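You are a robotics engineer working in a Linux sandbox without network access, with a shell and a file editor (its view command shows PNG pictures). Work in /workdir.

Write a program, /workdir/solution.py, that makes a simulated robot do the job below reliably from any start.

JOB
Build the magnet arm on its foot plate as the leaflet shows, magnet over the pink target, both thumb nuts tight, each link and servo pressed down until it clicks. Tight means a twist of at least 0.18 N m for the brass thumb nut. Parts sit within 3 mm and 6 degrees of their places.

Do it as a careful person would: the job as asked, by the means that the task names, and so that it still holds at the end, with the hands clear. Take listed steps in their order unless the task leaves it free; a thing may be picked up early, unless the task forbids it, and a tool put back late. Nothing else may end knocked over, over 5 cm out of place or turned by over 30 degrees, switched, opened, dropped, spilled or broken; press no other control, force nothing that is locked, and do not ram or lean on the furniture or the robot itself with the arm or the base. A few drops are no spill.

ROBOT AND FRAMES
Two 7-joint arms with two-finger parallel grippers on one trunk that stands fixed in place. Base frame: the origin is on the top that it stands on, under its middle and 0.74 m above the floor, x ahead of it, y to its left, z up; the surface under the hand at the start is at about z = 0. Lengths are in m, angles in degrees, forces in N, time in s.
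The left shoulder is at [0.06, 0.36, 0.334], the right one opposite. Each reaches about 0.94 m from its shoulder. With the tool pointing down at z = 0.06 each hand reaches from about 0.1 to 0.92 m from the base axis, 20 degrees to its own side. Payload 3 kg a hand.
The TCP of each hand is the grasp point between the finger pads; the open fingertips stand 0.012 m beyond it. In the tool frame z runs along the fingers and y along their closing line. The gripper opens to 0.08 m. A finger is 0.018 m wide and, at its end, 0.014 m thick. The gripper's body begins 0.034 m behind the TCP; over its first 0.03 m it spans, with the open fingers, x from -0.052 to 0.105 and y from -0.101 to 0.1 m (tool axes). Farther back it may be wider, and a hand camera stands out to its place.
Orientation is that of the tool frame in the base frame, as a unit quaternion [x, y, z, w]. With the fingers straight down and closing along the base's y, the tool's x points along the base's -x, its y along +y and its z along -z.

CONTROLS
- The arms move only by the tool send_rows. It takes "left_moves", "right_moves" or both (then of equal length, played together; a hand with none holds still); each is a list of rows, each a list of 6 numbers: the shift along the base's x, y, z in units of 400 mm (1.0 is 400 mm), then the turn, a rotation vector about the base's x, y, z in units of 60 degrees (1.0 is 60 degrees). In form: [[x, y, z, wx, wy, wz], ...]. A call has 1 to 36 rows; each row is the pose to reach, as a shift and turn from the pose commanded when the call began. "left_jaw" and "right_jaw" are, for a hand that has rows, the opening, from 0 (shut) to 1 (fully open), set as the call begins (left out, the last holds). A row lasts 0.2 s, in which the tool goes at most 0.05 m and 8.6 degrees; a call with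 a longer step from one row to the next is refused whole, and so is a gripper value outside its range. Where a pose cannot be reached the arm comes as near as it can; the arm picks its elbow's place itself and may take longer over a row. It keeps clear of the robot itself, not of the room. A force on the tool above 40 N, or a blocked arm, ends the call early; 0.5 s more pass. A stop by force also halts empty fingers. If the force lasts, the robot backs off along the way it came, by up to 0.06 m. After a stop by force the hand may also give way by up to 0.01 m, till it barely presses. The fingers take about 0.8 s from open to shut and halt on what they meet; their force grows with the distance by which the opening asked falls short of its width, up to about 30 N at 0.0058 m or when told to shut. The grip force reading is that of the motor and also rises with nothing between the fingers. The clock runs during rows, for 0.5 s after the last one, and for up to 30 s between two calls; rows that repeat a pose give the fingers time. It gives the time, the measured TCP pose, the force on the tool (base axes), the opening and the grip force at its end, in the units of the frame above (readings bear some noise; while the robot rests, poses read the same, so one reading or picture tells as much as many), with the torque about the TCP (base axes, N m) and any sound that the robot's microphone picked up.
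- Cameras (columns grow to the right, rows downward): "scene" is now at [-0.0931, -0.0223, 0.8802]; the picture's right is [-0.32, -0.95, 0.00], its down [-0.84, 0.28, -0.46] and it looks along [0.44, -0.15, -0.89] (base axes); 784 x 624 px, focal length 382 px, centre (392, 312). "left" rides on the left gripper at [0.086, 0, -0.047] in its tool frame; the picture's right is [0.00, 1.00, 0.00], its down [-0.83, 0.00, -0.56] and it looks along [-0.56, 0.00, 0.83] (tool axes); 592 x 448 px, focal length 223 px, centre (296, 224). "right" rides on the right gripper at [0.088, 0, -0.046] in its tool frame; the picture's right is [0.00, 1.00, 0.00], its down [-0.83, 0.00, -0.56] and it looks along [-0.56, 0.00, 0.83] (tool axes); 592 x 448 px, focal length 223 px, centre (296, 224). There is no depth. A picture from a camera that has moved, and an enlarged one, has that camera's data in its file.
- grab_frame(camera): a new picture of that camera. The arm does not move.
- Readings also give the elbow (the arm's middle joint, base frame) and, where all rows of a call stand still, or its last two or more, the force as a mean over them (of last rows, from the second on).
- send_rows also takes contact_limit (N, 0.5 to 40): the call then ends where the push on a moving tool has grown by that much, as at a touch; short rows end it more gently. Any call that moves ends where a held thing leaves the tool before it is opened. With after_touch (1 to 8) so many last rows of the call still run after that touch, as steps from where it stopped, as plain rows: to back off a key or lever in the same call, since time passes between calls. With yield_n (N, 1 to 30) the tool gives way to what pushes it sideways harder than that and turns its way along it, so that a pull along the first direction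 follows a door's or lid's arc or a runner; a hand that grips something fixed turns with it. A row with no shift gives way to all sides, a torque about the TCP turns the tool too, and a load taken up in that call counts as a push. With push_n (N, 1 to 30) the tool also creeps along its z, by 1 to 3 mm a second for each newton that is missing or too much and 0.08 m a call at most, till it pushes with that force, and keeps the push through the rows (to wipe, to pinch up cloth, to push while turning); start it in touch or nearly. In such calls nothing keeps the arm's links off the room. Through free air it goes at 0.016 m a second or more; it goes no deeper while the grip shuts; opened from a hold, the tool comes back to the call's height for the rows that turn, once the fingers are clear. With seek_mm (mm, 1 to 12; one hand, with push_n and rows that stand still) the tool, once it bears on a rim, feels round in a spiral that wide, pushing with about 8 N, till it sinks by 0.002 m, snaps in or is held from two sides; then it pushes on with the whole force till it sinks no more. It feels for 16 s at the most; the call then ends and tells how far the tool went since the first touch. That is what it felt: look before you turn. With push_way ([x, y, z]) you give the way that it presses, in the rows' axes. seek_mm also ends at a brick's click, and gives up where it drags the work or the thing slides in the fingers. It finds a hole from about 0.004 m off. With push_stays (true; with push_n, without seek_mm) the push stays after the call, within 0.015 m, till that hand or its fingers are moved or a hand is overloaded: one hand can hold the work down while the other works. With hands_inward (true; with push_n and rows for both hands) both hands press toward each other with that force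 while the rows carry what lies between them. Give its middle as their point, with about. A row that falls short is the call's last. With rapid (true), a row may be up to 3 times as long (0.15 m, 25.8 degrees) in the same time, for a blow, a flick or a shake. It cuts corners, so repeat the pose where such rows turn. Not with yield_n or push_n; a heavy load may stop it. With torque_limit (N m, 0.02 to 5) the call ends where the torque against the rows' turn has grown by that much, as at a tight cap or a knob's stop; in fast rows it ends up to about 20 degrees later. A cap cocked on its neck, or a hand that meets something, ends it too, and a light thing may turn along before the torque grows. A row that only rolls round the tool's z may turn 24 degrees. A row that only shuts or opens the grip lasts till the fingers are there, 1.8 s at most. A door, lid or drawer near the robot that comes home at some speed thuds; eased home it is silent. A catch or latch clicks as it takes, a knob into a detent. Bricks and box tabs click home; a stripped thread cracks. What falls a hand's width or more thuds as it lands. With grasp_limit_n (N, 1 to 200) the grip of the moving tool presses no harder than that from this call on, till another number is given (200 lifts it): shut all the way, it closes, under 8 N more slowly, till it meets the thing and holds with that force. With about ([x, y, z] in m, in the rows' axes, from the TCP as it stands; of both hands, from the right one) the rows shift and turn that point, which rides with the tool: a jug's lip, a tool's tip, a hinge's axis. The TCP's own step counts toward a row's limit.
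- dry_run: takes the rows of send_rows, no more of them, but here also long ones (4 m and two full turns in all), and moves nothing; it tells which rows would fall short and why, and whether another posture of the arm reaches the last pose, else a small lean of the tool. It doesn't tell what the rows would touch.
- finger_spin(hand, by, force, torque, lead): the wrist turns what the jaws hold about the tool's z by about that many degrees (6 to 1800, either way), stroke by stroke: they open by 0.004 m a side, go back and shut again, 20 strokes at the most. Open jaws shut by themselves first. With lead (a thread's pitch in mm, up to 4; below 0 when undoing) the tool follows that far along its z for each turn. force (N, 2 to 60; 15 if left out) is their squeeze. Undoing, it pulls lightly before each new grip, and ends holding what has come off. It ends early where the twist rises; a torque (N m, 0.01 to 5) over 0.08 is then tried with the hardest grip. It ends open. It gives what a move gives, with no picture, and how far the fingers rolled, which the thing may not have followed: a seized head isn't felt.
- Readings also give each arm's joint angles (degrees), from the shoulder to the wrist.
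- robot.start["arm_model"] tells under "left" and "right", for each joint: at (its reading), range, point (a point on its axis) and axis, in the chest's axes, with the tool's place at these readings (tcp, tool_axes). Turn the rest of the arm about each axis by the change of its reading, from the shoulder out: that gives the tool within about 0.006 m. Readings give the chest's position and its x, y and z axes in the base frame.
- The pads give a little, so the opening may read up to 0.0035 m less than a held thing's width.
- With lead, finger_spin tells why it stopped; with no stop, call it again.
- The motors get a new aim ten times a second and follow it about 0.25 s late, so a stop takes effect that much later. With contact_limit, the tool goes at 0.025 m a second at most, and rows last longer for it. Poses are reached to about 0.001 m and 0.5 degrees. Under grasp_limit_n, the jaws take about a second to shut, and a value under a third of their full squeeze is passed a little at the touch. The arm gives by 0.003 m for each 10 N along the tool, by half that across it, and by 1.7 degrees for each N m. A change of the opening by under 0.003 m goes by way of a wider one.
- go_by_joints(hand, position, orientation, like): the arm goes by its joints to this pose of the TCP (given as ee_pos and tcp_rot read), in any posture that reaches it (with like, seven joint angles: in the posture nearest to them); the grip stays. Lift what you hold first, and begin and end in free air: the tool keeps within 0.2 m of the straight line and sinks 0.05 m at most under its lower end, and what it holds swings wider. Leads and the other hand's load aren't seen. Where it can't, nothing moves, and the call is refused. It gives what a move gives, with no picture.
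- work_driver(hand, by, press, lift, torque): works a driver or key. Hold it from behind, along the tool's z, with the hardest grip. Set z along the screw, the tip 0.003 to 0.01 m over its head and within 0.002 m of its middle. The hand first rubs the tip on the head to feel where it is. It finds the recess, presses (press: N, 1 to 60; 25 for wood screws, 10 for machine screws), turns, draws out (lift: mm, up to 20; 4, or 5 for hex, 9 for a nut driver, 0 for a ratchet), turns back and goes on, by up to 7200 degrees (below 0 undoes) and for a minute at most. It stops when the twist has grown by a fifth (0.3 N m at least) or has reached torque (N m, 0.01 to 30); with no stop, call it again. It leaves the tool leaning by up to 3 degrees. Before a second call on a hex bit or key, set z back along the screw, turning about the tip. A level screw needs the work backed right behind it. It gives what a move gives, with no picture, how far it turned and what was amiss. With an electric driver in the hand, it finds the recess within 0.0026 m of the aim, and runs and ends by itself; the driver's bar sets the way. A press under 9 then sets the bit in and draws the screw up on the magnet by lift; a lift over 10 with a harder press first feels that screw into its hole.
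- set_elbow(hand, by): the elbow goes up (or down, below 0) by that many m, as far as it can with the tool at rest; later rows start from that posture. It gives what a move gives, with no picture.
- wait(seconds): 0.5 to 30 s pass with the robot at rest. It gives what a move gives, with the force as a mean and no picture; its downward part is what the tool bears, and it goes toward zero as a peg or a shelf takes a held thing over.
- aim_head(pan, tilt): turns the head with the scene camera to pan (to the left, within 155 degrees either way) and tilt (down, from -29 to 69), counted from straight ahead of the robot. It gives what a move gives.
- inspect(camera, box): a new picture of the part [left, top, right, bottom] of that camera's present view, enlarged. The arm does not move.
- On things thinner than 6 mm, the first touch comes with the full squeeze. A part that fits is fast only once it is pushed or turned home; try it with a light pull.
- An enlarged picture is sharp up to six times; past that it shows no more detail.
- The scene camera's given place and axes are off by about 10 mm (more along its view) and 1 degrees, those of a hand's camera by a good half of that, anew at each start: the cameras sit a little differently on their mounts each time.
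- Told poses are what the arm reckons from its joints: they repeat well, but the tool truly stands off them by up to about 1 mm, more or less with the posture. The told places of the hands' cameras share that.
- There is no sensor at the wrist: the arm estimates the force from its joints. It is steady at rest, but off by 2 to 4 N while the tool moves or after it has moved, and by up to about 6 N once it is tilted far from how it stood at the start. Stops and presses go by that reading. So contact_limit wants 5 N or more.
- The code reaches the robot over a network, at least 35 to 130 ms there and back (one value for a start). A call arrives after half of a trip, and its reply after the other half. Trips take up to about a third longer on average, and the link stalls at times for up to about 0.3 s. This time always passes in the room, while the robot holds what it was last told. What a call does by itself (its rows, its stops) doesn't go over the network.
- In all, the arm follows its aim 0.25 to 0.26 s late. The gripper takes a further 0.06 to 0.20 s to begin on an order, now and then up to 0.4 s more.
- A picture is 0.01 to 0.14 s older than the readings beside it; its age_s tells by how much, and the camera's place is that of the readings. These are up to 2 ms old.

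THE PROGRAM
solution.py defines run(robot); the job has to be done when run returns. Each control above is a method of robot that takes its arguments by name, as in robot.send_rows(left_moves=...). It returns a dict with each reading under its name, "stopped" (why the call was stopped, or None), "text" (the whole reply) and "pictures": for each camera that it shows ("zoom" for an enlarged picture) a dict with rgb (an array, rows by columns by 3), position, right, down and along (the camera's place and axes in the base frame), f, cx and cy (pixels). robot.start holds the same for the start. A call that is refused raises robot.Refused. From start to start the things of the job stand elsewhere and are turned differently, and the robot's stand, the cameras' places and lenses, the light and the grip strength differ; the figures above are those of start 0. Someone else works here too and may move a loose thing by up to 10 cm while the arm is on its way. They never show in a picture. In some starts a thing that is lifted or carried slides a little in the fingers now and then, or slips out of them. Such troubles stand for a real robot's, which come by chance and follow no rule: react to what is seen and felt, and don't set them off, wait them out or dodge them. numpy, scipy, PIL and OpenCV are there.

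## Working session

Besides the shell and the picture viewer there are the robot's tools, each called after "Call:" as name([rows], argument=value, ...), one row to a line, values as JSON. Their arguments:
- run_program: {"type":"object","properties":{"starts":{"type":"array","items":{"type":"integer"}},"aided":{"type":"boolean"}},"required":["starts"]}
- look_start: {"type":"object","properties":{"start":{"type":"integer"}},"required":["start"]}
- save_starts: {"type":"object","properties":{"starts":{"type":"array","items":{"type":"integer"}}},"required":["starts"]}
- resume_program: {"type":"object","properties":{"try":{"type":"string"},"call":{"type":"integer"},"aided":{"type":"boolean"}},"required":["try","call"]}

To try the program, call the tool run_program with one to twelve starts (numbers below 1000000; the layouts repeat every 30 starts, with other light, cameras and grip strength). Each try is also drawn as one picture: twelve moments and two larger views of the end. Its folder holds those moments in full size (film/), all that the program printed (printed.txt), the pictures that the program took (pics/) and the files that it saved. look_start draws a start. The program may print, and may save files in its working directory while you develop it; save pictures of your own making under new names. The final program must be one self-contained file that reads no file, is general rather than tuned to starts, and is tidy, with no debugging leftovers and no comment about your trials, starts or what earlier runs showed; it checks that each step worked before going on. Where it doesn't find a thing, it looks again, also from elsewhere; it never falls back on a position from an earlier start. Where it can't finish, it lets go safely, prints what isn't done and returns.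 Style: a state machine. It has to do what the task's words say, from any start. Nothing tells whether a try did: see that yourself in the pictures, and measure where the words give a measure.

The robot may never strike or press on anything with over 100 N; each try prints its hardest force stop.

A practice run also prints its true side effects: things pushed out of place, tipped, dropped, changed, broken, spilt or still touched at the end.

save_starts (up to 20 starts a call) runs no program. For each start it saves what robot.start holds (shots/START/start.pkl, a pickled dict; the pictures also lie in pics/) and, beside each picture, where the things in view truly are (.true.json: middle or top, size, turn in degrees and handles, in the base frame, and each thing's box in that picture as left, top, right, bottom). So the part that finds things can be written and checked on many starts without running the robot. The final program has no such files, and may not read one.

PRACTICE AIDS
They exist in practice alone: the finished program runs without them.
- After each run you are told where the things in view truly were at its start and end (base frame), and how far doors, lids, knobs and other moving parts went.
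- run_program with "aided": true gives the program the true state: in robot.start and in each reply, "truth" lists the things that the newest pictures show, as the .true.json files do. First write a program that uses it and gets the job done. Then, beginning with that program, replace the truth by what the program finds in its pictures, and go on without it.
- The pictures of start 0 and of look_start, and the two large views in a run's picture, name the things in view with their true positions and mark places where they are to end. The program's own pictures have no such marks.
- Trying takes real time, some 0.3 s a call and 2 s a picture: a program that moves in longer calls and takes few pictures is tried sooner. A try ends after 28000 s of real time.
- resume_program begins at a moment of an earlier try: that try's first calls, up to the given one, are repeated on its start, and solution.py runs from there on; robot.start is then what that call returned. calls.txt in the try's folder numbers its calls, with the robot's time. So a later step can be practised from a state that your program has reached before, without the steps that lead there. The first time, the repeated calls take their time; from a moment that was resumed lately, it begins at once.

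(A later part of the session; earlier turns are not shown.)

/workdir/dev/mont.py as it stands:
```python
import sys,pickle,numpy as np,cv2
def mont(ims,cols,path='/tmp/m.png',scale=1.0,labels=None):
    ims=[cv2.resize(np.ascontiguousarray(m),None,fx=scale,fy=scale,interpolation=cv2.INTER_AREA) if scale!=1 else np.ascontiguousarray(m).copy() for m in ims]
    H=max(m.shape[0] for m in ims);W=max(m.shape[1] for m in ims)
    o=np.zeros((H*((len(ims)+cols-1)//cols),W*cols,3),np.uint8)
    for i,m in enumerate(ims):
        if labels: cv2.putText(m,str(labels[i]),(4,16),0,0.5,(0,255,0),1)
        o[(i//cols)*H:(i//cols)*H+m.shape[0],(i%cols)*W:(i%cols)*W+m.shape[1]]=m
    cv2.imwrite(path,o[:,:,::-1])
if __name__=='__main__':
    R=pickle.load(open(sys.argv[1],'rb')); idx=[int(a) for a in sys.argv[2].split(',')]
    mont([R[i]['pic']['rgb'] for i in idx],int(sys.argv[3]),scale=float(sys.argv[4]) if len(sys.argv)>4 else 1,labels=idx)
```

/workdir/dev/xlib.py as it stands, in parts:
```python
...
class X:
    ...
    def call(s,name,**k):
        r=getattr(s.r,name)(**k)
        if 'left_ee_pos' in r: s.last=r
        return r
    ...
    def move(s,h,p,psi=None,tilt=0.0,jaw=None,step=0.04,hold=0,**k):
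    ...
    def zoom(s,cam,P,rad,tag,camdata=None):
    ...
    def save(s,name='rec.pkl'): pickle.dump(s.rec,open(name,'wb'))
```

View /tmp/m.png

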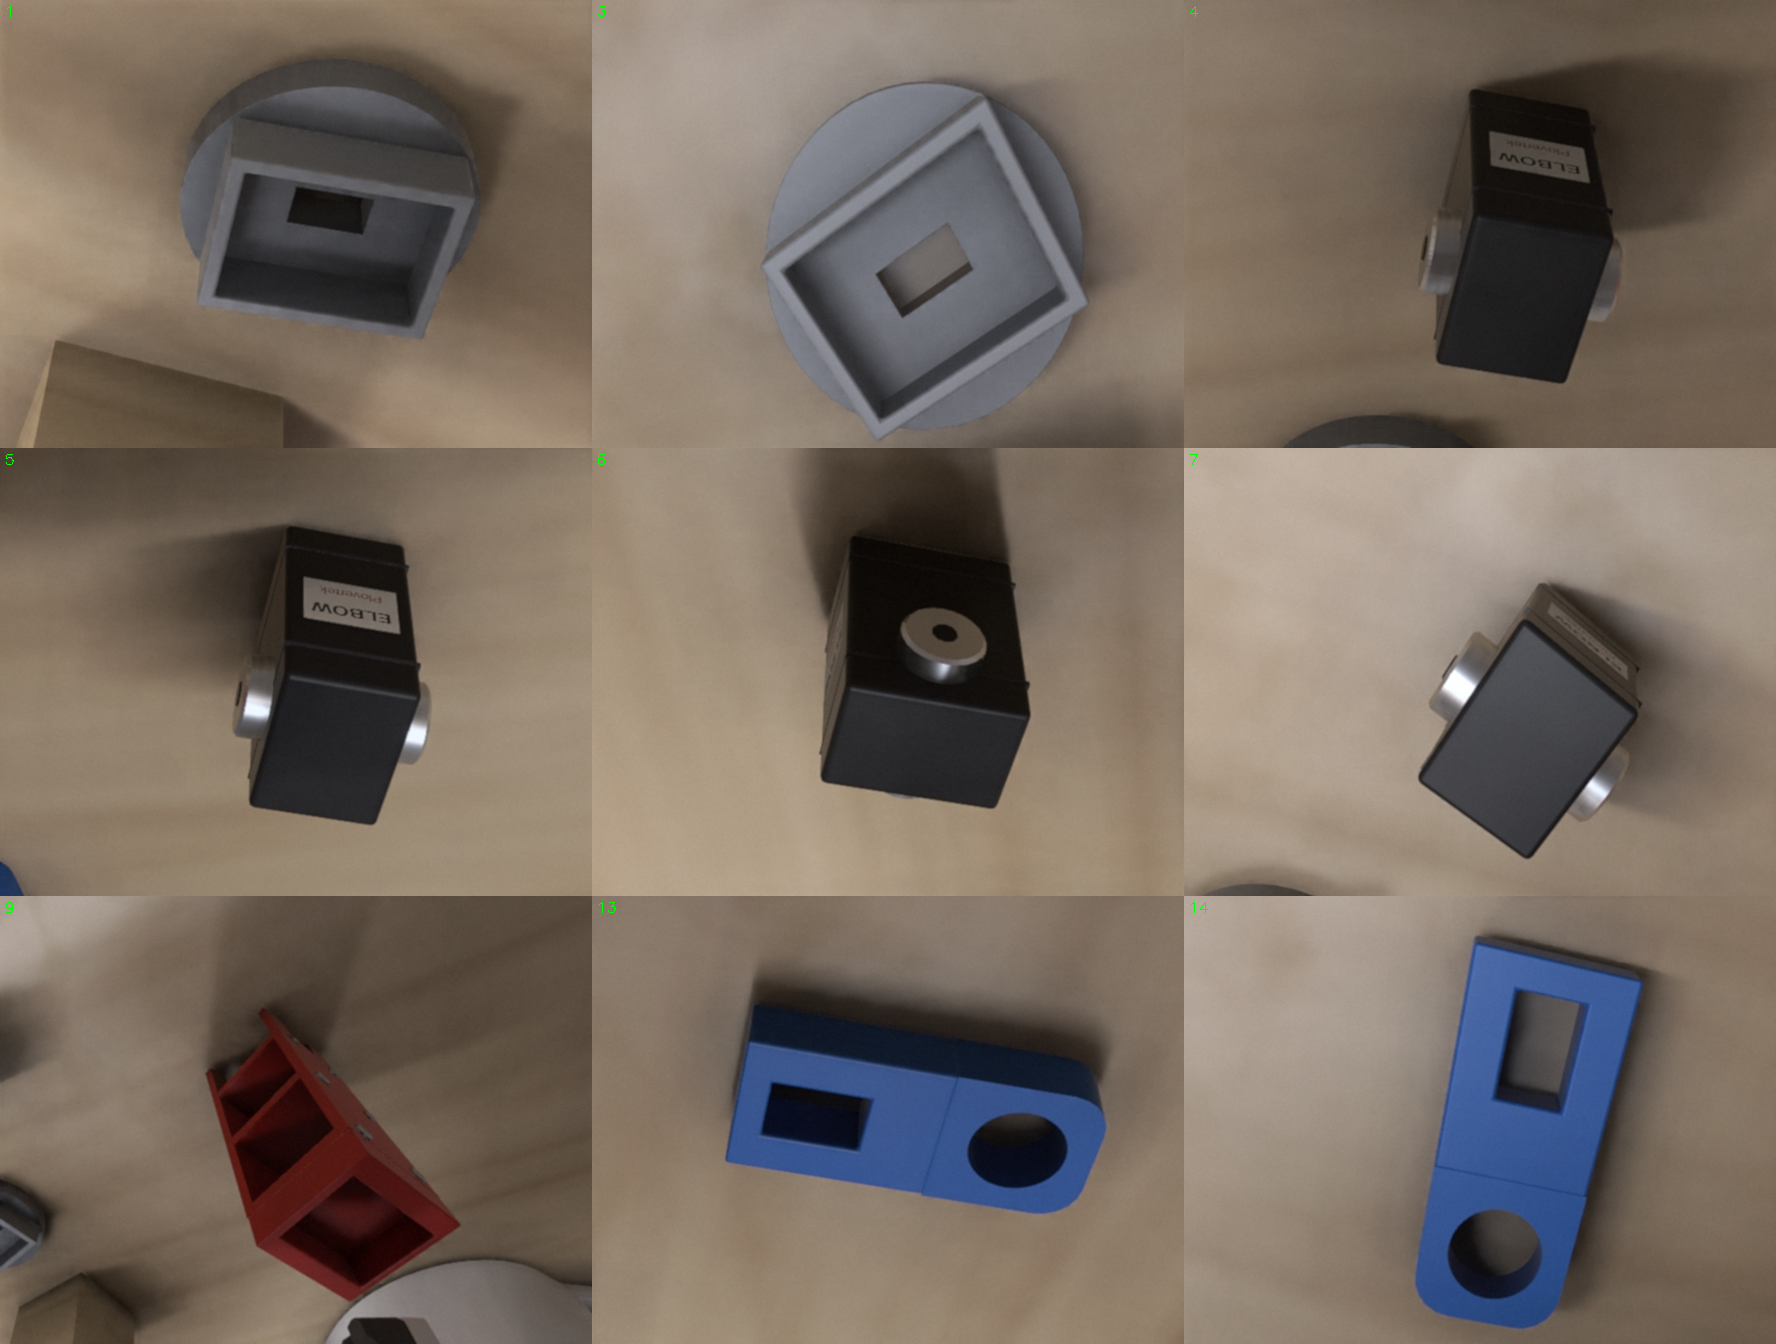

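```bash
cd /workdir; cat > dev/t1.py <<'EOF'
import pickle,numpy as np,cv2,json
for s in range(20):
    d=pickle.load(open(f'shots/{s}/start.pkl','rb')); c=d['pictures']['scene']; im=c['rgb'].astype(float)+8
    m=((im[...,0]/im[...,1]>1.3)&(im[...,2]/im[...,1]>1.0)&(im[...,1]>70)).astype(np.uint8)
    n,l,st,ce=cv2.connectedComponentsWithStats(m); out=[]
    for i in range(1,n):
        r=c['along']+c['right']*(ce[i,0]-c['cx'])/c['f']+c['down']*(ce[i,1]-c['cy'])/c['f']; P=c['position']+r*(0.01-c['position'][2])/r[2]
        if st[i,4]>25 and 0.2<P[0]<0.48 and -.5<P[1]<.25: out.append((int(st[i,4]),P[:2].round(3).tolist()))
    T={}
    for cam in ['scene','left','right']:
        for t in json.load(open(f'shots/{s}/pics/000_{cam}.true.json'))['things']: T[(t['name'],tuple(t['centre']))]=t
    P=np.array([t['centre'][:2] for t in T.values() if 'leaflet' not in t['name']])
    rl=np.hypot(P[:,0]-.06,P[:,1]-.36); rr=np.hypot(P[:,0]-.06,P[:,1]+.36)
    bad=[(t['name'],t['centre'][:2]) for t,a,b in zip([t for t in T.values() if 'leaflet' not in t['name']],rl,rr) if not(.36<a<.78 or .36<b<.78)]
    lf=[t for t in T.values() if t['name']=='magnet arm leaflet']
    print(s,sorted(out)[-1:],len(P),P.min(0),P.max(0),bad,[(t['centre'][:2],t['yaw']) for t in lf], set(t['tilt'] for t in T.values()))
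EOF
python3 dev/t1.py
```

```text
0 [(50, [0.34, -0.309])] 11 [ 0.2   -0.598] [0.458 0.169] [('steel magnet core', [0.319, -0.598]), ('blue magnet bracket', [0.355, -0.458]), ('drilled wood block', [0.319, -0.598])] [([0.596, -0.276], -89.0)] {0}
1 [] 12 [ 0.136 -0.334] [0.451 0.356] [] [([0.598, -0.045], -88.0)] {0}
2 [(114, [0.347, -0.1])] 12 [ 0.166 -0.369] [0.434 0.292] [] [([0.61, -0.048], -91.0)] {0}
3 [(101, [0.359, -0.037])] 11 [ 0.123 -0.311] [0.438 0.286] [] [([0.587, -0.008], -86.0)] {0}
4 [] 11 [ 0.179 -0.356] [0.454 0.337] [] [([0.602, -0.051], -92.0)] {0}
5 [] 12 [ 0.071 -0.507] [0.471 0.207] [('steel magnet core', [0.338, -0.409]), ('drilled wood block', [0.338, -0.409])] [([0.609, -0.092], -89.0)] {0}
6 [] 11 [ 0.082 -0.299] [0.454 0.269] [] [([0.605, -0.004], -88.0)] {0}
7 [(97, [0.367, -0.102])] 12 [ 0.127 -0.294] [0.463 0.235] [] [([0.609, -0.008], -87.0)] {0}
8 [] 12 [ 0.162 -0.3  ] [0.448 0.327] [] [([0.609, -0.015], -90.0)] {0}
9 [(126, [0.35, -0.292])] 13 [ 0.089 -0.68 ] [0.517 0.241] [('steel magnet core', [0.254, -0.483]), ('elbow servo', [0.294, -0.399]), ('drilled wood block', [0.254, -0.483])] [([0.608, -0.195], -92.0)] {0}
10 [] 12 [ 0.137 -0.376] [0.449 0.372] [('brass thumb nut', [0.416, 0.372]), ('elbow servo', [0.338, -0.376])] [([0.604, 0.003], -91.0)] {0}
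11 [(69, [0.378, -0.304])] 12 [ 0.08 -0.59] [0.465 0.124] [('steel magnet core', [0.328, -0.52]), ('yellow link', [0.254, -0.423]), ('blue magnet bracket', [0.395, -0.424]), ('drilled wood block', [0.328, -0.52])] [([0.595, -0.221], -97.0)] {0}
12 [(48, [0.363, -0.091])] 12 [ 0.074 -0.355] [0.452 0.22 ] [('steel magnet core', [0.4, -0.355]), ('drilled wood block', [0.4, -0.355])] [([0.609, -0.032], -89.0)] {0}
13 [(80, [0.373, -0.057])] 11 [ 0.032 -0.335] [0.418 0.477] [('grey turntable', [0.342, 0.477])] [([0.588, -0.059], -86.0)] {0}
14 [] 12 [ 0.142 -0.417] [0.464 0.244] [('red link', [0.341, -0.417])] [([0.603, -0.088], -90.0)] {0}
15 [] 12 [ 0.092 -0.385] [0.469 0.306] [('steel magnet core', [0.323, -0.385]), ('drilled wood block', [0.323, -0.385])] [([0.59, -0.06], -89.0)] {0}
16 [] 11 [ 0.156 -0.248] [0.456 0.33 ] [] [([0.599, -0.012], -93.0)] {0}
17 [(88, [0.363, -0.108])] 12 [ 0.123 -0.386] [0.455 0.362] [('steel magnet core', [0.313, -0.386]), ('drilled wood block', [0.313, -0.386])] [([0.603, -0.032], -90.0)] {0}
18 [(65, [0.367, -0.122])] 12 [ 0.094 -0.28 ] [0.446 0.272] [] [([0.602, -0.001], -89.0)] {0}
19 [(77, [0.369, -0.12])] 11 [ 0.125 -0.422] [0.433 0.298] [('red link', [0.397, -0.422])] [([0.6, -0.057], -89.0)] {0}
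```

```bash
cd /workdir; python3 -c "
import sys; sys.path.insert(0,'dev')
from mont import *
import json
mont([pickle.load(open(f'shots/{s}/start.pkl','rb'))['pictures']['scene']['rgb'] for s in (9,11,13,10)],2)
for s in (9,13):
    T={}
    for cam in ['scene','left','right']:
        for t in json.load(open(f'shots/{s}/pics/000_{cam}.true.json'))['things']: T[(t['name'],tuple(t['centre']))]=t
    print([(t['name'],t['centre'][:2]) for t in T.values()])
"
```

```text
[('base servo', [0.089, -0.142]), ('red magnet coil', [0.223, 0.038]), ('steel magnet core', [0.254, -0.483]), ('brass thumb nut', [0.129, 0.029]), ('brass thumb nut', [0.22, -0.29]), ('grey turntable', [0.446, -0.129]), ('shoulder servo', [0.244, -0.022]), ('red link', [0.517, -0.517]), ('elbow servo', [0.294, -0.399]), ('yellow link', [0.216, -0.203]), ('blue magnet bracket', [0.359, -0.68]), ('drilled wood block', [0.254, -0.483]), ('magnet arm leaflet', [0.608, -0.195]), ('gear drive leaflet', [0.593, 0.25]), ('red thumb nut', [0.224, 0.241])]
[('base servo', [0.367, 0.337]), ('red magnet coil', [0.31, 0.228]), ('steel magnet core', [0.308, -0.335]), ('brass thumb nut', [0.383, 0.27]), ('brass thumb nut', [0.259, 0.186]), ('grey turntable', [0.342, 0.477]), ('shoulder servo', [0.263, 0.306]), ('red link', [0.331, -0.268]), ('elbow servo', [0.226, -0.043]), ('yellow link', [0.032, 0.187]), ('blue magnet bracket', [0.418, -0.166]), ('magnet arm leaflet', [0.588, -0.059]), ('gear drive leaflet', [0.593, 0.5])]
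```

View /tmp/m.png

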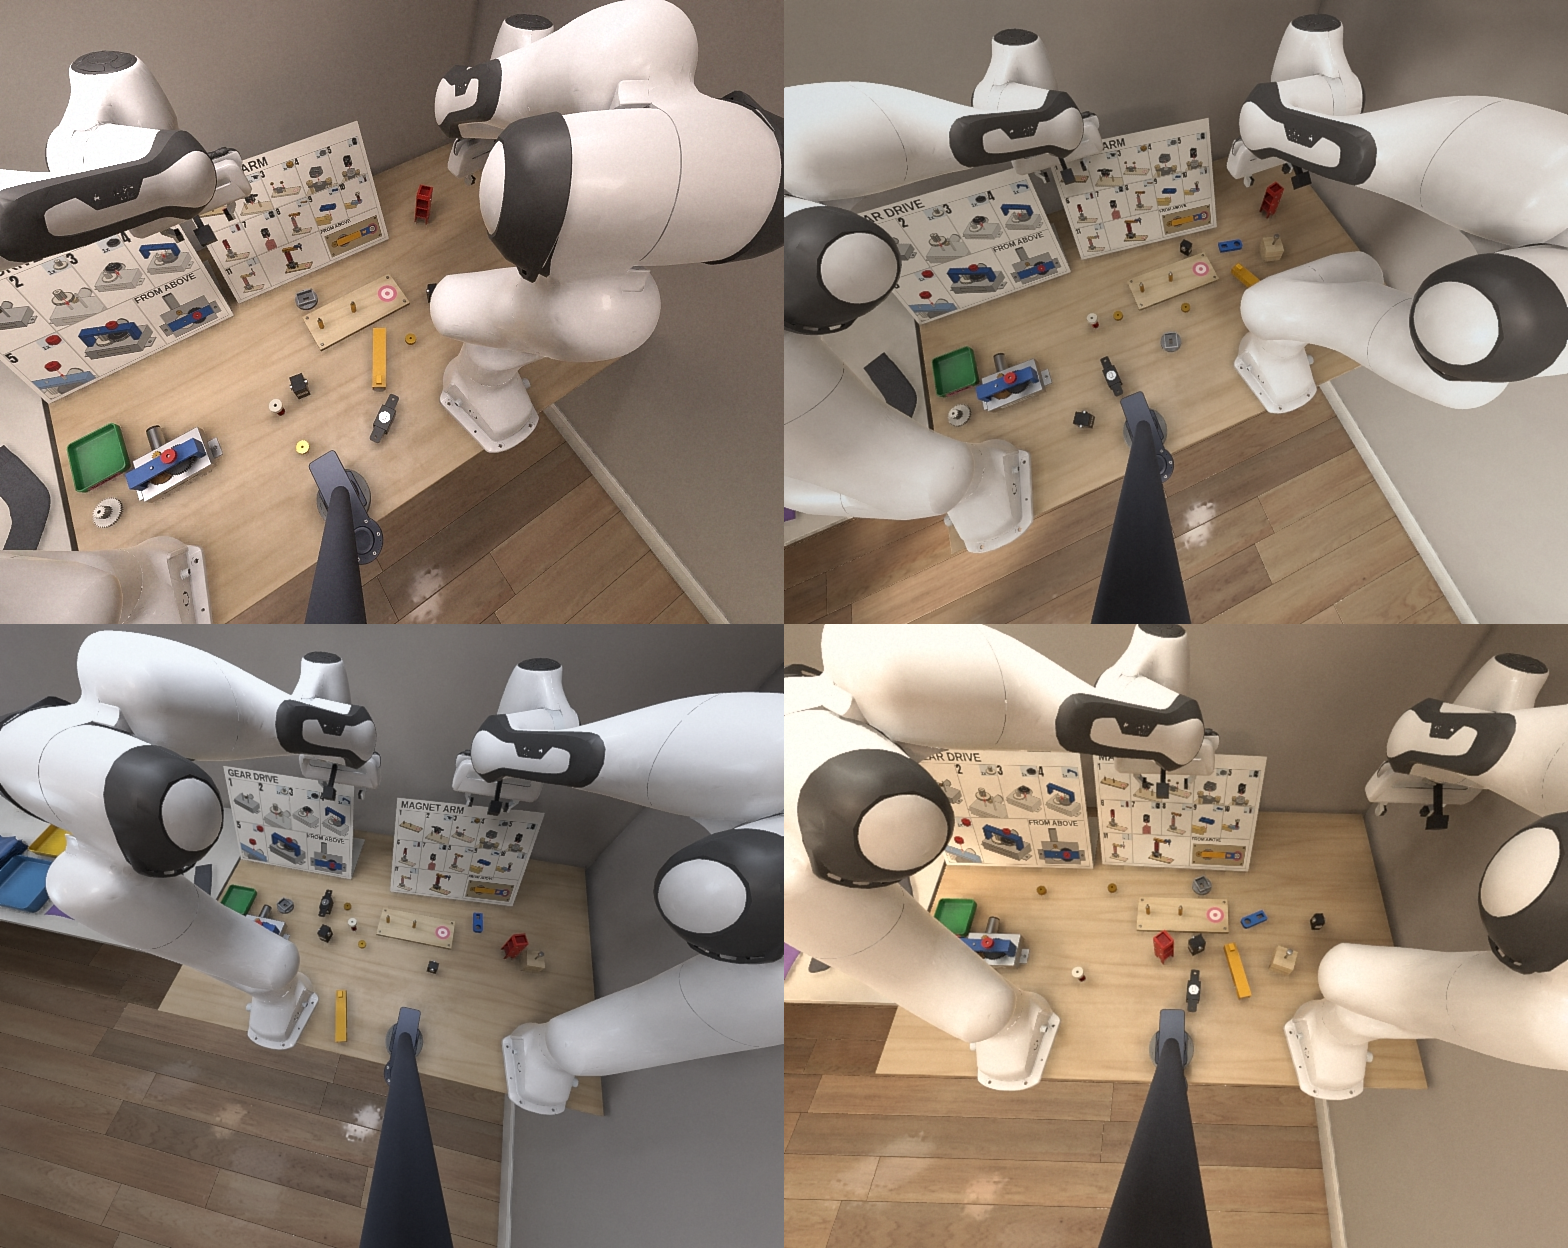

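```bash
cd /workdir; cat > dev/t2.py <<'EOF'
import sys; sys.path.insert(0,'dev')
from mont import *
import json
ims=[];L=[]
for s in (0,1,3,5,6,9,11,13,16,18,19,14):
    c=pickle.load(open(f'shots/{s}/start.pkl','rb'))['pictures']['scene']
    X,Y=np.meshgrid(np.arange(.8,-.2,-.003),np.arange(.9,-.9,-.003),indexing='ij')
    d=np.stack([X,Y,0*X],-1)-c['position']; z=d@c['along']
    m=cv2.remap(c['rgb'],(c['cx']+c['f']*(d@c['right'])/z).astype('f4'),(c['cy']+c['f']*(d@c['down'])/z).astype('f4'),1)
    for y in (-.8,-.7,-.6,-.5,0,.5): cv2.line(m,(int((.9-y)/.003),0),(int((.9-y)/.003),400),(0,255,255),1)
    for x in (0,.5): cv2.line(m,(0,int((.8-x)/.003)),(700,int((.8-x)/.003)),(0,255,255),1)
    g=[t['centre'][:2] for cam in ['scene','left','right'] for t in json.load(open(f'shots/{s}/pics/000_{cam}.true.json'))['things'] if 'gear drive l' in t['name']]
    ims.append(m);L.append(f'{s} {g[:1]}')
mont(ims,3,labels=L)
EOF
python3 dev/t2.py
```

```text
(no output)
```

View /tmp/m.png

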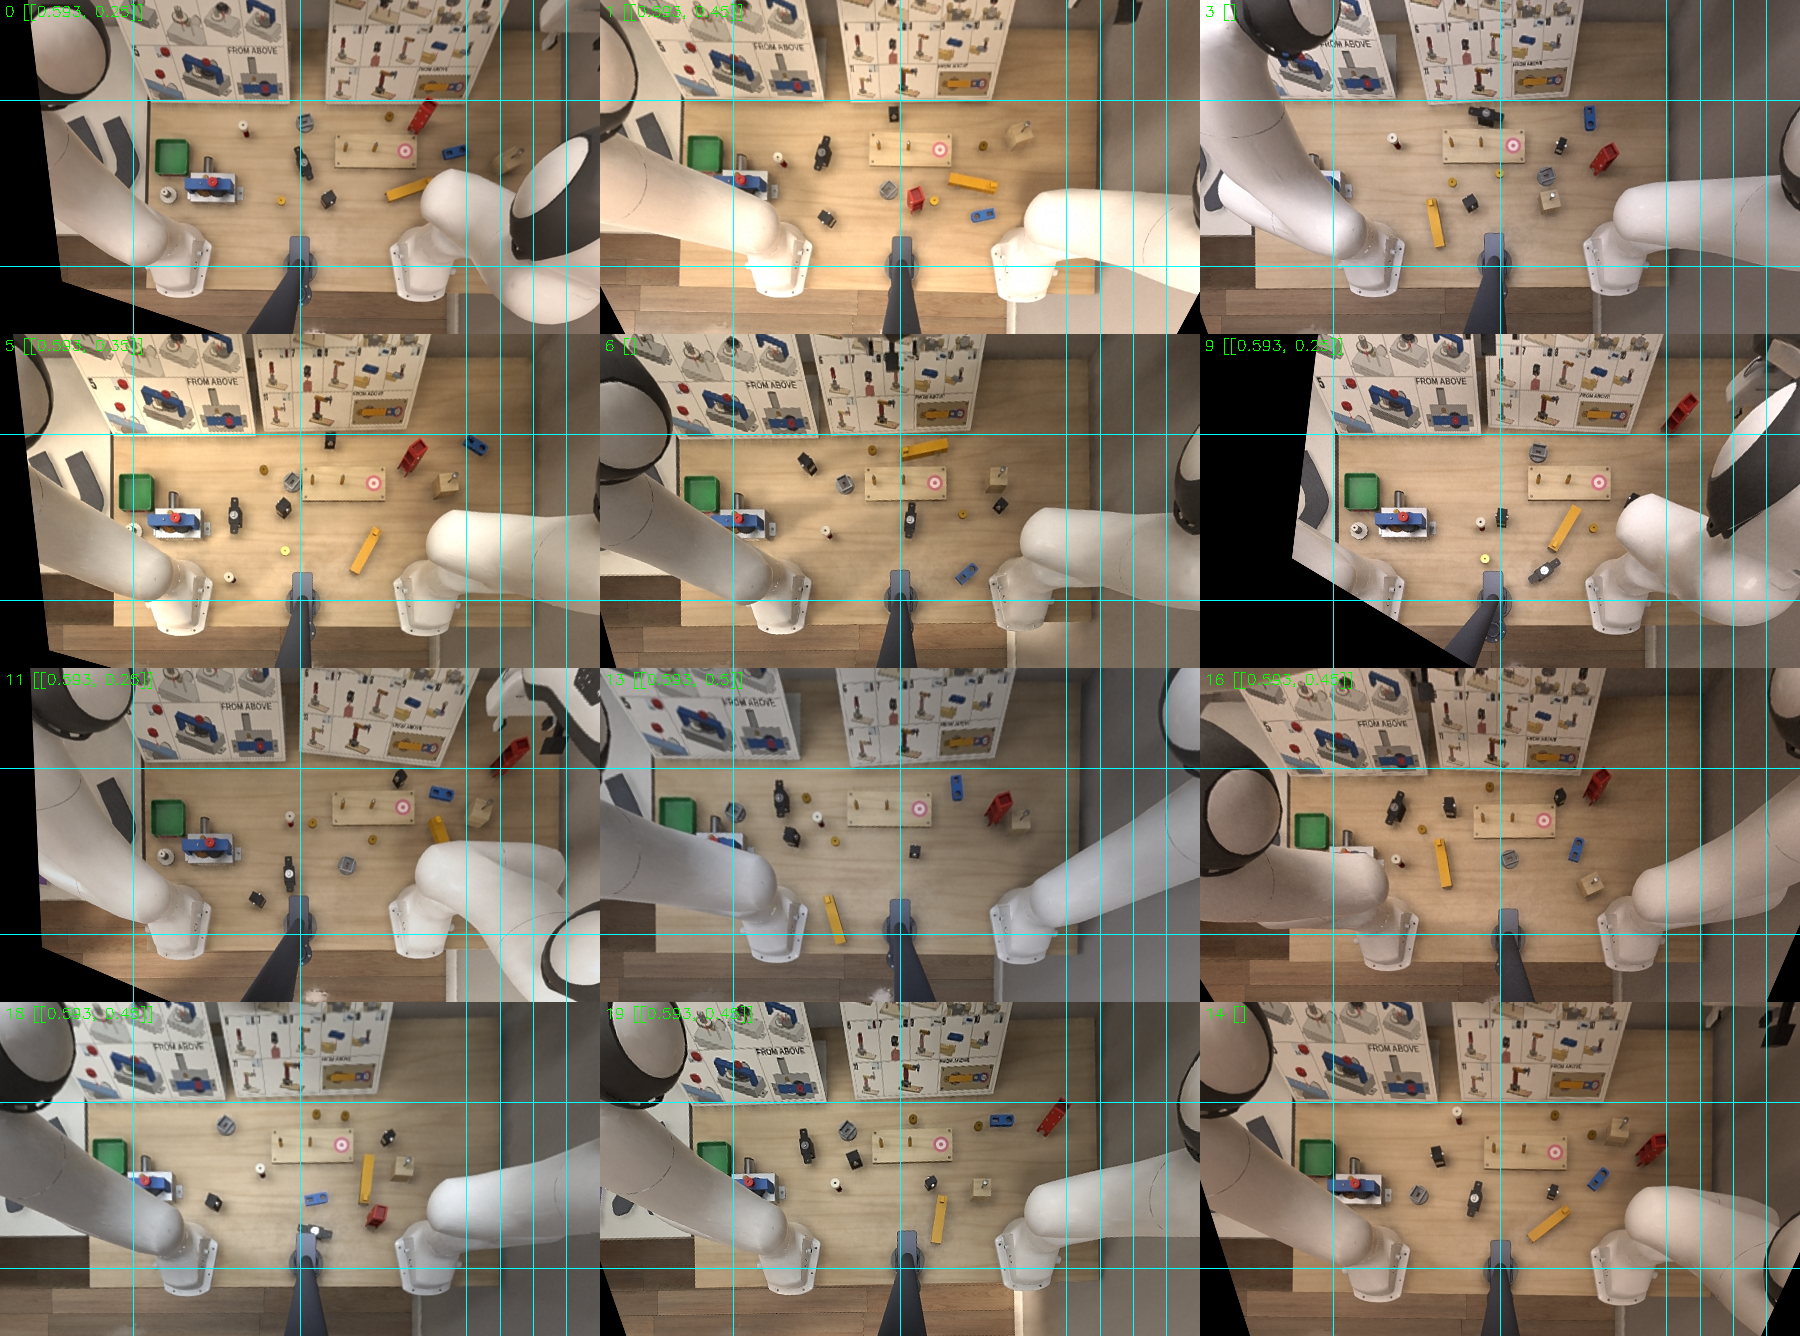

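```bash
mkdir -p /workdir/src; cd /workdir; cat > src/a_geometry.py <<'EOF'
import math
from dataclasses import dataclass, field, replace

import cv2
import numpy as np
from scipy.optimize import least_squares
from scipy.spatial.transform import Rotation

MM = 0.001
UP = np.array([0.0, 0.0, 1.0])
HANDS = ("left", "right")


# ---------------------------------------------------------------- rigid motions

def frame(position=(0, 0, 0), rotation=None):
    """A pose as a 4 x 4 matrix."""
    pose = np.eye(4)
    pose[:3, 3] = position
    if rotation is not None:
        pose[:3, :3] = rotation
    return pose


def turn(axis, degrees):
    """A pose that turns about the axis 'x', 'y' or 'z'."""
    return frame(rotation=Rotation.from_euler(axis, degrees, degrees=True).as_matrix())


def twist(six):
    """The pose for a shift and a rotation vector."""
    return frame(six[:3], Rotation.from_rotvec(six[3:]).as_matrix())


def untwist(pose):
    return np.r_[pose[:3, 3], Rotation.from_matrix(pose[:3, :3]).as_rotvec()]


def inverse(pose):
    return frame(-pose[:3, :3].T @ pose[:3, 3], pose[:3, :3].T)


def carry(pose, points):
    """Points given in the frame `pose`, in the frame around it."""
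    return np.asarray(points, float) @ pose[:3, :3].T + pose[:3, 3]


def raised(pose, height):
    return frame(height * UP) @ pose


def heading(pose):
    """Direction of a pose's x axis on the table, in degrees."""
    return math.degrees(math.atan2(pose[1, 0], pose[0, 0]))


def gap(a, b):
    """Distance (m) and angle (degrees) between two poses."""
    six = untwist(inverse(a) @ b)
    return np.linalg.norm(six[:3]), math.degrees(np.linalg.norm(six[3:]))


def unit(vectors):
    vectors = np.asarray(vectors, float)
    return vectors / np.maximum(np.linalg.norm(vectors, axis=-1, keepdims=True), 1e-12)


def dot(a, b):
    return np.sum(a * b, axis=-1)


def tool_down(position, yaw):
    """A tool pose with the fingers straight down and the camera's side toward `yaw`."""
    return frame(position) @ turn("z", yaw) @ turn("x", 180)


EOF
cat > src/b_kinematics.py <<'EOF'
# ---------------------------------------------------------------- kinematics

def spin(axis, angles):
    """Rotation matrices about one axis, for an array of angles (radians)."""
    k = np.cross(np.eye(3), axis)
    angles = np.asarray(angles)[..., None, None]
    return np.eye(3) + np.sin(angles) * k + (1 - np.cos(angles)) * (k @ k)


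def rotate(matrices, vectors):
    return (matrices @ vectors[..., None])[..., 0]


def angle_about(axis, a, b):
    """The turn about `axis` that takes direction a to direction b."""
    return np.arctan2(dot(np.cross(a, b), axis), dot(a, b) - dot(a, axis) * dot(b, axis))


def two_angles(first, second, a, b, branch):
    """Turns about two square axes with spin(first) spin(second) a = b; nan where none exist."""
    along_first, along_second = dot(b, first), dot(a, second)
    with np.errstate(invalid="ignore"):
        across = branch * np.sqrt(dot(a, a) - along_first ** 2 - along_second ** 2)
    between = (along_first[..., None] * first + along_second[..., None] * second
               + across[..., None] * np.cross(first, second))
    return angle_about(first, between, b), angle_about(second, a, between)


class Kinematics:
    """One arm's joints, from the model that the robot reports. Angles are in degrees."""

    def __init__(self, model, chest):
        self.zero = np.array(model["at"])
        self.low, self.high = np.array(model["range"]).T
        self.point = carry(chest, model["point"])
        self.axis = unit(np.array(model["axis"]) @ chest[:3, :3].T)
        self.tool = chest @ frame(model["tcp"], np.array(model["tool_axes"]).T)
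        self.shoulder = self.point[0]

    def forward(self, joints):
        """For postures (n x 7): the joints' places (n x 7 x 3) and the tool poses (n x 4 x 4)."""
        angles = np.radians(np.atleast_2d(joints) - self.zero)
        moved = np.tile(np.eye(4), (len(angles), 1, 1))
        places = []
        for k in range(7):
            places.append(moved[:, :3, :3] @ self.point[k] + moved[:, :3, 3])
            step = np.tile(np.eye(4), (len(angles), 1, 1))
            step[:, :3, :3] = spin(self.axis[k], angles[:, k])
            step[:, :3, 3] = self.point[k] - step[:, :3, :3] @ self.point[k]
            moved = moved @ step
        return np.stack(places, 1), moved @ self.tool

    def postures(self, pose):
        """Postures within the joints' ranges that reach a pose, sampled along the last joint."""
        axis, shoulder, elbow, wrist = self.axis, self.shoulder, self.point[3], self.point[4]
        whole = pose @ inverse(self.tool)
        a7 = np.radians(np.arange(self.low[6] + 1, self.high[6], 2.0) - self.zero[6])
        back7 = spin(axis[6], -a7)
        reach = carry(whole, rotate(back7, wrist - self.point[6]) + self.point[6]) - shoulder
        upper, fore = shoulder - elbow, wrist - elbow
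        cosine = (dot(upper, upper) + dot(fore, fore) - dot(reach, reach)) / (
            2 * np.linalg.norm(upper) * np.linalg.norm(fore))
        straight = angle_about(axis[3], fore, upper)
        with np.errstate(invalid="ignore"):
            a4 = straight - np.sign(straight) * np.arccos(cosine)
        turn4 = spin(axis[3], a4)
        before = rotate(turn4.transpose(0, 2, 1), upper) + elbow - wrist
        unturned = whole[:3, :3] @ back7
        after = rotate(unturned.transpose(0, 2, 1), -reach)
        found = []
        for wrist_branch in (1, -1):
            a5, a6 = two_angles(axis[4], axis[5], after, before, wrist_branch)
            ball = unturned @ (turn4 @ spin(axis[4], a5) @ spin(axis[5], a6)).transpose(0, 2, 1)
            for shoulder_branch in (1, -1):
                third = np.broadcast_to(axis[2], reach.shape)
                a1, a2 = two_angles(axis[0], axis[1], third, ball @ axis[2], shoulder_branch)
                rest = (spin(axis[0], a1) @ spin(axis[1], a2)).transpose(0, 2, 1) @ ball
                a3 = angle_about(axis[2], axis[1], rest @ axis[1])
                found.append(np.stack([a1, a2, a3, a4, a5, a6, a7], 1))
        joints = np.degrees(np.concatenate(found)) + self.zero
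        joints = joints[np.isfinite(joints).all(1)]
        joints = (joints - self.low) % 360 + self.low
        return joints[(joints < self.high).all(1)]


EOF
cat src/a_geometry.py src/b_kinematics.py > dev/kin.py; cat > dev/t3.py <<'EOF'
import sys,pickle,time; sys.path.insert(0,'dev')
from kin import *
np.set_printoptions(precision=3,suppress=True,linewidth=200)
d=pickle.load(open('shots/3/start.pkl','rb'))
K={h:Kinematics(d['arm_model'][h],frame(d['chest position'],np.array(d['chest axes']).T)) for h in HANDS}
for r in pickle.load(open('runs/003_start3/rec.pkl','rb'))[::8]:
    h=r['cam'];s=r['state'];T=frame(s[h+'_ee_pos'],Rotation.from_quat(s[h+'_tcp_rot']).as_matrix()); q=np.array(s[h+'_joint angles'])
    pl,F=K[h].forward(q); t=time.time(); Q=K[h].postures(T); t=time.time()-t
    e=max(gap(T,f)[0] for f in K[h].forward(Q)[1])
    print(h,np.array(gap(T,F[0])),pl[0,3]-s[h+'_elbow'],len(Q),round(e,4),np.abs(Q-q).max(1).min().round(1),round(t,4))
for r in (0.2,0.25,0.3,0.35):
  for z in (0.02,0.13):
    Q=K['right'].postures(tool_down([0.06+r,-.36,z],180)); Q=Q[np.abs(Q[:,2])<90]; pl,_=K['right'].forward(Q)
    print(r,z)
    for q,p in list(zip(Q,pl))[::max(1,len(Q)//5)]: print('   ',q.round(),p[3],p[4])
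EOF
python3 dev/t3.py
```

```text
right [0.   0.11] [ 0.    -0.001 -0.   ] 88 0.0001 0.6 0.0097
right [0.   0.12] [ 0. -0.  0.] 52 0.0001 4.1 0.0089
right [0.    0.063] [ 0.  0. -0.] 103 0.0001 0.6 0.0059
right [0.   0.05] [ 0.001 -0.     0.   ] 99 0.0001 0.1 0.0084
left [0.    0.064] [0. 0. 0.] 64 0.0001 1.4 0.0037
left [0.    0.082] [-0.    -0.     0.001] 52 0.0 6.6 0.0037
left [0.    0.093] [ 0. -0. -0.] 99 0.0001 0.8 0.0069
0.2 0.02
    [  -5.   19.   -3.  158. -160.   -3. -208.] [ 0.239 -0.381  0.607] [ 0.338 -0.401  0.227]
    [  11.   18.    3.  160.  147.   -2. -134.] [ 0.233 -0.324  0.609] [ 0.321 -0.297  0.227]
    [  30.   17.   -8.  165.  128.    3. -106.] [ 0.213 -0.287  0.613] [ 0.284 -0.275  0.227]
    [ 83.  25. -50. 171. 113.  21. -78.] [ 0.145 -0.187  0.598] [ 0.242 -0.274  0.227]
    [ -69.   21.   40.  170. -115.   14.   84.] [ 0.17  -0.501  0.608] [ 0.251 -0.448  0.227]
    [ -24.   17.    4.  164. -132.    2.  112.] [ 0.219 -0.423  0.612] [ 0.293 -0.442  0.227]
0.2 0.13
    [ -67.  -10.   58.  162. -159.  -25. -208.] [ 0.119 -0.319  0.653] [ 0.338 -0.401  0.337]
    [  62.   -9.  -55.  162.  162.  -25. -156.] [ 0.119 -0.395  0.654] [ 0.34  -0.324  0.337]
    [  71.  -12.  -62.  163.  154.  -26. -146.] [ 0.12  -0.411  0.651] [ 0.333 -0.311  0.337]
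    [  77.  -16.  -65.  164.  146.  -27. -136.] [ 0.121 -0.43   0.647] [ 0.323 -0.299  0.337]
    [  82.  -21.  -67.  165.  138.  -30. -126.] [ 0.124 -0.453  0.641] [ 0.312 -0.289  0.337]
    [ -85.  -26.   69.  167. -131.  -32.  118.] [ 0.128 -0.244  0.632] [ 0.301 -0.438  0.337]
0.25 0.02
    [   2.   22.   -8.  150. -158.   -9. -208.] [ 0.256 -0.367  0.595] [ 0.388 -0.401  0.227]
    [  -1.   21.   16.  156.  126.   -7. -112.] [ 0.246 -0.341  0.602] [ 0.343 -0.278  0.227]
    [110.  66. -66. 169. 109.  62. -58.] [ 0.025 -0.051  0.433] [ 0.263 -0.285  0.227]
    [ -15.   18.   -4.  162. -105.   -1.   86.] [ 0.227 -0.412  0.61 ] [ 0.304 -0.448  0.227]
    [-27.  21.  41. 170.  65. -15. -52.] [ 0.238 -0.389  0.607] [ 0.256 -0.291  0.227]
    [ 43.  32. -55. 166. -79. -26.  70.] [ 0.257 -0.269  0.579] [ 0.28  -0.443  0.227]
0.25 0.13
    [ 101.  -17.  -90.  155.  143.  -30. -136.] [ 0.159 -0.437  0.636] [ 0.373 -0.299  0.337]
    [ 100.  -22.  -87.  156.  136.  -32. -128.] [ 0.161 -0.458  0.629] [ 0.364 -0.291  0.337]
    [  72.    8.  -78.  153. -162.  -27. -202.] [ 0.156 -0.326  0.644] [ 0.391 -0.393  0.337]
    [ -73.    9.   79.  153.  160.  -27. -156.] [ 0.157 -0.398  0.644] [ 0.39  -0.324  0.337]
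    [ -77.   12.   85.  154.  154.  -28. -148.] [ 0.157 -0.412  0.642] [ 0.385 -0.313  0.337]
    [ -78.   16.   89.  155.  147.  -29. -140.] [ 0.158 -0.428  0.638] [ 0.377 -0.304  0.337]
0.3 0.02
    [   7.   27.  -13.  141. -156.  -14. -208.] [ 0.274 -0.353  0.581] [ 0.438 -0.401  0.227]
    [ -18.   27.   30.  146.  126.  -16. -118.] [ 0.271 -0.386  0.583] [ 0.401 -0.282  0.227]
    [ -98.   60.   67.  161. -101.   54.   60.] [ 0.094 -0.658  0.463] [ 0.316 -0.436  0.227]
    [  6.  17.   8. 165.  55.  -3. -42.] [ 0.228 -0.333  0.613] [ 0.295 -0.301  0.227]
    [  1.  16.  -4. 169. -14.  -5.  10.] [ 0.224 -0.364  0.617] [ 0.273 -0.375  0.227]
    [-46.  21.  27. 160. -83.   9.  62.] [ 0.212 -0.464  0.604] [ 0.319 -0.438  0.227]
0.3 0.13
    [  51.   15.  -58.  144. -155.  -31. -208.] [ 0.191 -0.31   0.629] [ 0.438 -0.401  0.337]
    [ -56.   17.   65.  145.  150.  -32. -146.] [ 0.192 -0.423  0.626] [ 0.433 -0.311  0.337]
    [-52. -30.  67. 170.  54.  35. -36.] [ 0.038 -0.209  0.623] [ 0.289 -0.308  0.337]
    [-19. -18.  24. 174.  18.  23. -12.] [ 0.049 -0.32   0.658] [ 0.274 -0.342  0.337]
    [ 39. -22. -51. 172. -39.  28.  26.] [ 0.045 -0.456  0.646] [ 0.281 -0.399  0.337]
    [ 64. -64. -85. 167. -79.  66.  50.] [ 0.012 -0.649  0.479] [ 0.303 -0.427  0.337]
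0.35 0.02
    [  11.   31.  -17.  131. -154.  -20. -208.] [ 0.293 -0.339  0.562] [ 0.488 -0.401  0.227]
    [ -21.   33.   30.  135.  135.  -22. -132.] [ 0.292 -0.404  0.56 ] [ 0.469 -0.295  0.227]
    [  40.   41.  -51.  140. -108.  -33.  108.] [ 0.292 -0.251  0.537] [ 0.437 -0.444  0.227]
    [ 14.  19.  -5. 159.  37.   3. -28.] [ 0.235 -0.324  0.608] [ 0.332 -0.319  0.227]
    [ -6.  18.   1. 161. -19.   1.  14.] [ 0.235 -0.376  0.609] [ 0.325 -0.381  0.227]
    [-61.  29.  44. 154. -77.  20.  56.] [ 0.211 -0.511  0.581] [ 0.361 -0.433  0.227]
0.35 0.13
    [-75. -74.  89. 158.  83.  75. -52.] [ 0.061 -0.046  0.425] [ 0.356 -0.291  0.337]
    [-66. -23.  76. 162.  46.  32. -32.] [ 0.09  -0.23   0.632] [ 0.335 -0.313  0.337]
    [-37. -10.  42. 165.  17.  24. -12.] [ 0.096 -0.318  0.656] [ 0.324 -0.342  0.337]
    [ 27.  -9. -29. 165. -12.  23.   8.] [ 0.096 -0.387  0.658] [ 0.323 -0.372  0.337]
    [ 63. -19. -72. 163. -40.  29.  28.] [ 0.092 -0.469  0.641] [ 0.332 -0.401  0.337]
    [ 74. -52. -87. 159. -72.  56.  48.] [ 0.071 -0.619  0.533] [ 0.351 -0.425  0.337]
```

```bash
cd /workdir; cat > dev/xlib2.py <<'EOF'
class Y(X):
    def __init__(s,robot):
        X.__init__(s,robot); d=robot.start
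        s.K={h:Kinematics(d['arm_model'][h],frame(d['chest position'],np.array(d['chest axes']).T)) for h in HANDS}
        s.wall=-0.52
    def q(s,h): return np.array(s.last[h+'_joint angles'])
    def best(s,h,T):
        K=s.K[h]; Q=K.postures(T)
        if not len(Q): return None
        pl,_=K.forward(Q); m=np.minimum(Q-K.low,K.high-Q)
        c=(np.maximum(0,12-m)**2).sum(1)*.3+np.abs(Q[:,2])*.2+np.abs(Q[:,4])*.2+np.abs(Q[:,0])*.05+np.maximum(0,s.wall+0.11-pl[:,3,1])*2000+(0.66-pl[:,3,2])*100
        return Q[c.argmin()]
    def go(s,h,T):
        q=s.best(h,T)
        if q is None: print('no ik',T[:3,3]); return False
        q0=s.q(h); t0=s.last['clock']
        try: r=s.call('go_by_joints',hand=h,position=T[:3,3].tolist(),orientation=Rotation.from_matrix(T[:3,:3]).as_quat().tolist(),like=q.tolist())
        except s.r.Refused as e: print('REFUSED',e,q.round()); return False
        print('go',h,'dq',np.abs(q-q0).max().round(),'dt',round(r['clock']-t0,1),'qerr',np.abs(s.q(h)-q).max().round(1),'perr',(1000*(s.pose(h)[0]-T[:3,3])).round(1),r['stopped'],[l for l in r['text'].split('\n') if not l.startswith(('left','right','chest','head','clock'))])
        return True
    def look(s,h,P,psi,alpha,zt,rad,tag):
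        x=np.array([math.cos(math.radians(psi)),math.sin(math.radians(psi)),0])
        P=np.array(P,float); p=P+x*(math.tan(math.radians(alpha))*(zt+0.047-P[2])-0.086); p[2]=zt
        if not s.go(h,tool_down(p,psi)): return
        return s.zoom(h,P,rad,tag)
EOF
cat > dev/e2.py <<'EOF'
def run(robot):
    x=Y(robot); T={t['name']:t for t in robot.start['truth']}
    try:
        p,_=x.pose('left'); x.move('left',p+[0,0,0.08]); x.go('left',tool_down([0.38,0.45,0.36],180))
        x.go('right',tool_down([0.3,0.05,0.25],180))
        for n,rad in [('shoulder servo',.035),('yellow link',.075),('red magnet coil',.035),('brass thumb nut',.02),('base servo',.055)]:
            t=T[n]; c=t['centre'] if n!='brass thumb nut' else [0.245,0.124,0.008]
            for k,(da,al) in enumerate([(0,45),(90,45),(180,45),(270,45),(45,8)]):
                psi=t['yaw']+da+12
                if n.startswith('base') and math.cos(math.radians(psi))>0.5: continue
                if n.startswith('yel') and math.cos(math.radians(psi))<-0.5: al=15
                if n.startswith('red') and k in(1,3): continue
                if n.startswith('bra') and k in(1,3): continue
                x.look('right',c,psi,al,0.14 if not n.startswith('base') else 0.16,rad,n)
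        x.go('right',tool_down([0.3,0.05,0.3],180))
        x.go('right',tool_down([0.45,-0.38,0.45],180))
        x.go('left',tool_down([0.3,0.0,0.25],180))
        for n,rad in [('steel magnet core',.055),('red link',.068)]:
            t=T[n]
            for k,(da,al) in enumerate([(0,45),(90,45),(180,45),(270,45),(45,8)]):
                psi=t['yaw']+da+12
                if math.sin(math.radians(psi))<-0.5: al=30
                x.look('left',t['centre'],psi,al,0.16,rad,n)
        x.go('left',tool_down([0.3,0.0,0.25],180))
        for psi in (180,270):
            x.go('left',tool_down([0.3,0.0,0.25],psi))
            r=x.call('grab_frame',camera='scene'); x.zoom('scene',[0.3,0,0.3],0.15,'hand',r['pictures']['scene'])
    finally: x.save()
EOF
cat dev/kin.py dev/xlib.py dev/xlib2.py dev/e2.py > solution.py
```

```text
(no output)
```

Call:
run_program(starts=[3], aided=true)

```text
start 3: the program ran to its end; ended at 137 s after 67 calls; force stops 0; side effects: none; picture: runs/004_start3/film.png
truly, at the start (base frame, m): base servo middle [0.433, 0.021, 0.024], turned -102.0 degrees; red magnet coil middle [0.355, 0.286, 0.027], turned -167.0 degrees; steel magnet core middle [0.181, -0.16, 0.047], turned 102.0 degrees; brass thumb nut middle [0.245, 0.124, 0.008], turned -5.0 degrees; brass thumb nut middle [0.272, -0.016, 0.008], turned 23.0 degrees; grey turntable middle [0.265, -0.156, 0.011], turned -70.0 degrees; shoulder servo middle [0.178, 0.069, 0.026], turned 122.0 degrees; red link middle [0.29, -0.311, 0.055], turned -151.0 degrees; elbow servo middle [0.347, -0.196, 0.021], turned -21.0 degrees; yellow link middle [0.123, 0.174, 0.018], turned 11.0 degrees; blue magnet bracket middle [0.438, -0.288, 0.006], turned -177.0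 degrees; magnet arm leaflet middle [0.587, -0.008, 0.133], turned -86.0 degrees
truly, at the end (base frame, m): base servo middle [0.433, 0.021, 0.024], turned -102.0 degrees; red magnet coil middle [0.355, 0.286, 0.027], turned -167.0 degrees; steel magnet core middle [0.181, -0.16, 0.047], turned 102.0 degrees; brass thumb nut middle [0.245, 0.124, 0.008], turned -5.0 degrees; brass thumb nut middle [0.272, -0.016, 0.008], turned 23.0 degrees; grey turntable middle [0.265, -0.156, 0.011], turned -70.0 degrees; shoulder servo middle [0.178, 0.069, 0.026], turned 122.0 degrees; red link middle [0.29, -0.311, 0.055], turned -151.0 degrees; elbow servo middle [0.347, -0.196, 0.021], turned -21.0 degrees; yellow link middle [0.123, 0.174, 0.018], turned 11.0 degrees; blue magnet bracket middle [0.438, -0.288, 0.006], turned -177.0 degrees; drilled wood block middle [0.181, -0.16, 0.025], turned -78.0 degrees; magnet arm leaflet middle [0.587, -0.008, 0.133], turned -86.0 degrees
go left dq 69.0 dt 2.8 qerr 0.8 perr [-0.5 -0.5  0. ] None []
go right dq 60.0 dt 2.6 qerr 1.9 perr [-0.1 -0.2 -0.5] None []
go right dq 83.0 dt 3.1 qerr 2.8 perr [-0.   0.  -0.5] None []
go right dq 74.0 dt 2.8 qerr 1.8 perr [ 0.4 -0.4 -0.3] None []
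go right dq 104.0 dt 3.4 qerr 5.7 perr [0.4 0.3 0.2] None []
go right dq 85.0 dt 3.0 qerr 6.2 perr [-0.6 -0.2 -0.1] None []
go right dq 220.0 dt 6.1 qerr 6.9 perr [-0.5 -0.2  0. ] None []
go right dq 193.0 dt 5.5 qerr 3.5 perr [ 0.4  0.3 -0.6] None []
REFUSED it found no way there; nothing moved [  70.   27.   18.  114.  -12.   41. -198.]
go right dq 180.0 dt 5.4 qerr 0.2 perr [-0.2  0.3 -0.2] None []
go right dq 90.0 dt 3.0 qerr 6.5 perr [-0.2  0.1 -0.1] None []
go right dq 129.0 dt 4.0 qerr 5.8 perr [ 0.2 -0.7  0.2] None []
go right dq 205.0 dt 5.8 qerr 0.4 perr [ 0.3 -0.   0.4] None []
go right dq 188.0 dt 5.3 qerr 3.3 perr [-0.5  0.2 -0.6] None []
REFUSED it found no way there; nothing moved [66. 55.  0. 62. -0. 63. -4.]
go right dq 52.0 dt 2.6 qerr 3.5 perr [0.  0.3 0.4] None []
go right dq 191.0 dt 5.4 qerr 3.3 perr [0.1 0.1 0. ] None []
go right dq 234.0 dt 6.4 qerr 6.2 perr [ 0.1  0.1 -0.2] None []
go right dq 139.0 dt 4.3 qerr 8.1 perr [ 0.3 -0.2  0. ] None []
go right dq 145.0 dt 4.3 qerr 0.4 perr [-0.4 -0.2  0.2] None []
go right dq 252.0 dt 6.9 qerr 10.0 perr [-0.4  0.6 -0.2] None []
go right dq 21.0 dt 1.5 qerr 0.6 perr [ 0.4  0.1 -0.1] None []
go right dq 63.0 dt 2.6 qerr 0.2 perr [-0.2 -0.7  0. ] None []
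go left dq 72.0 dt 2.8 qerr 2.1 perr [-0.4 -0.9 -0.1] None []
go left dq 44.0 dt 1.9 qerr 10.8 perr [-0.2 -0.2 -0.2] None []
REFUSED it found no way there; nothing moved [ 86.  15.  -2. 127.   1.  38. 108.]
go left dq 182.0 dt 5.3 qerr 3.6 perr [-0.2 -0.1  0.5] None []
go left dq 83.0 dt 3.0 qerr 1.7 perr [ 0.3 -0.4 -0.1] None []
go left dq 136.0 dt 4.1 qerr 1.8 perr [-0.2  0.2 -0.4] None []
go left dq 58.0 dt 2.3 qerr 2.5 perr [-0.1 -0.4  0.1] None []
go left dq 265.0 dt 7.2 qerr 1.0 perr [0.  0.2 0.2] None []
go left dq 86.0 dt 3.1 qerr 1.6 perr [ 0.3 -0.1  0.1] None []
REFUSED it found no way there; nothing moved [ 74.  29.  -1. 105.   0.  47.  24.]
go left dq 127.0 dt 4.0 qerr 3.1 perr [-0.5 -0.2  0.1] None []
go left dq 253.0 dt 6.9 qerr 2.5 perr [-0.2 -0.1  0. ] None []
go left dq 2.0 dt 0.8 qerr 2.5 perr [-0.2 -0.1 -0.1] None []
go left dq 253.0 dt 7.1 qerr 2.7 perr [0.3 0.3 0.2] None []
```

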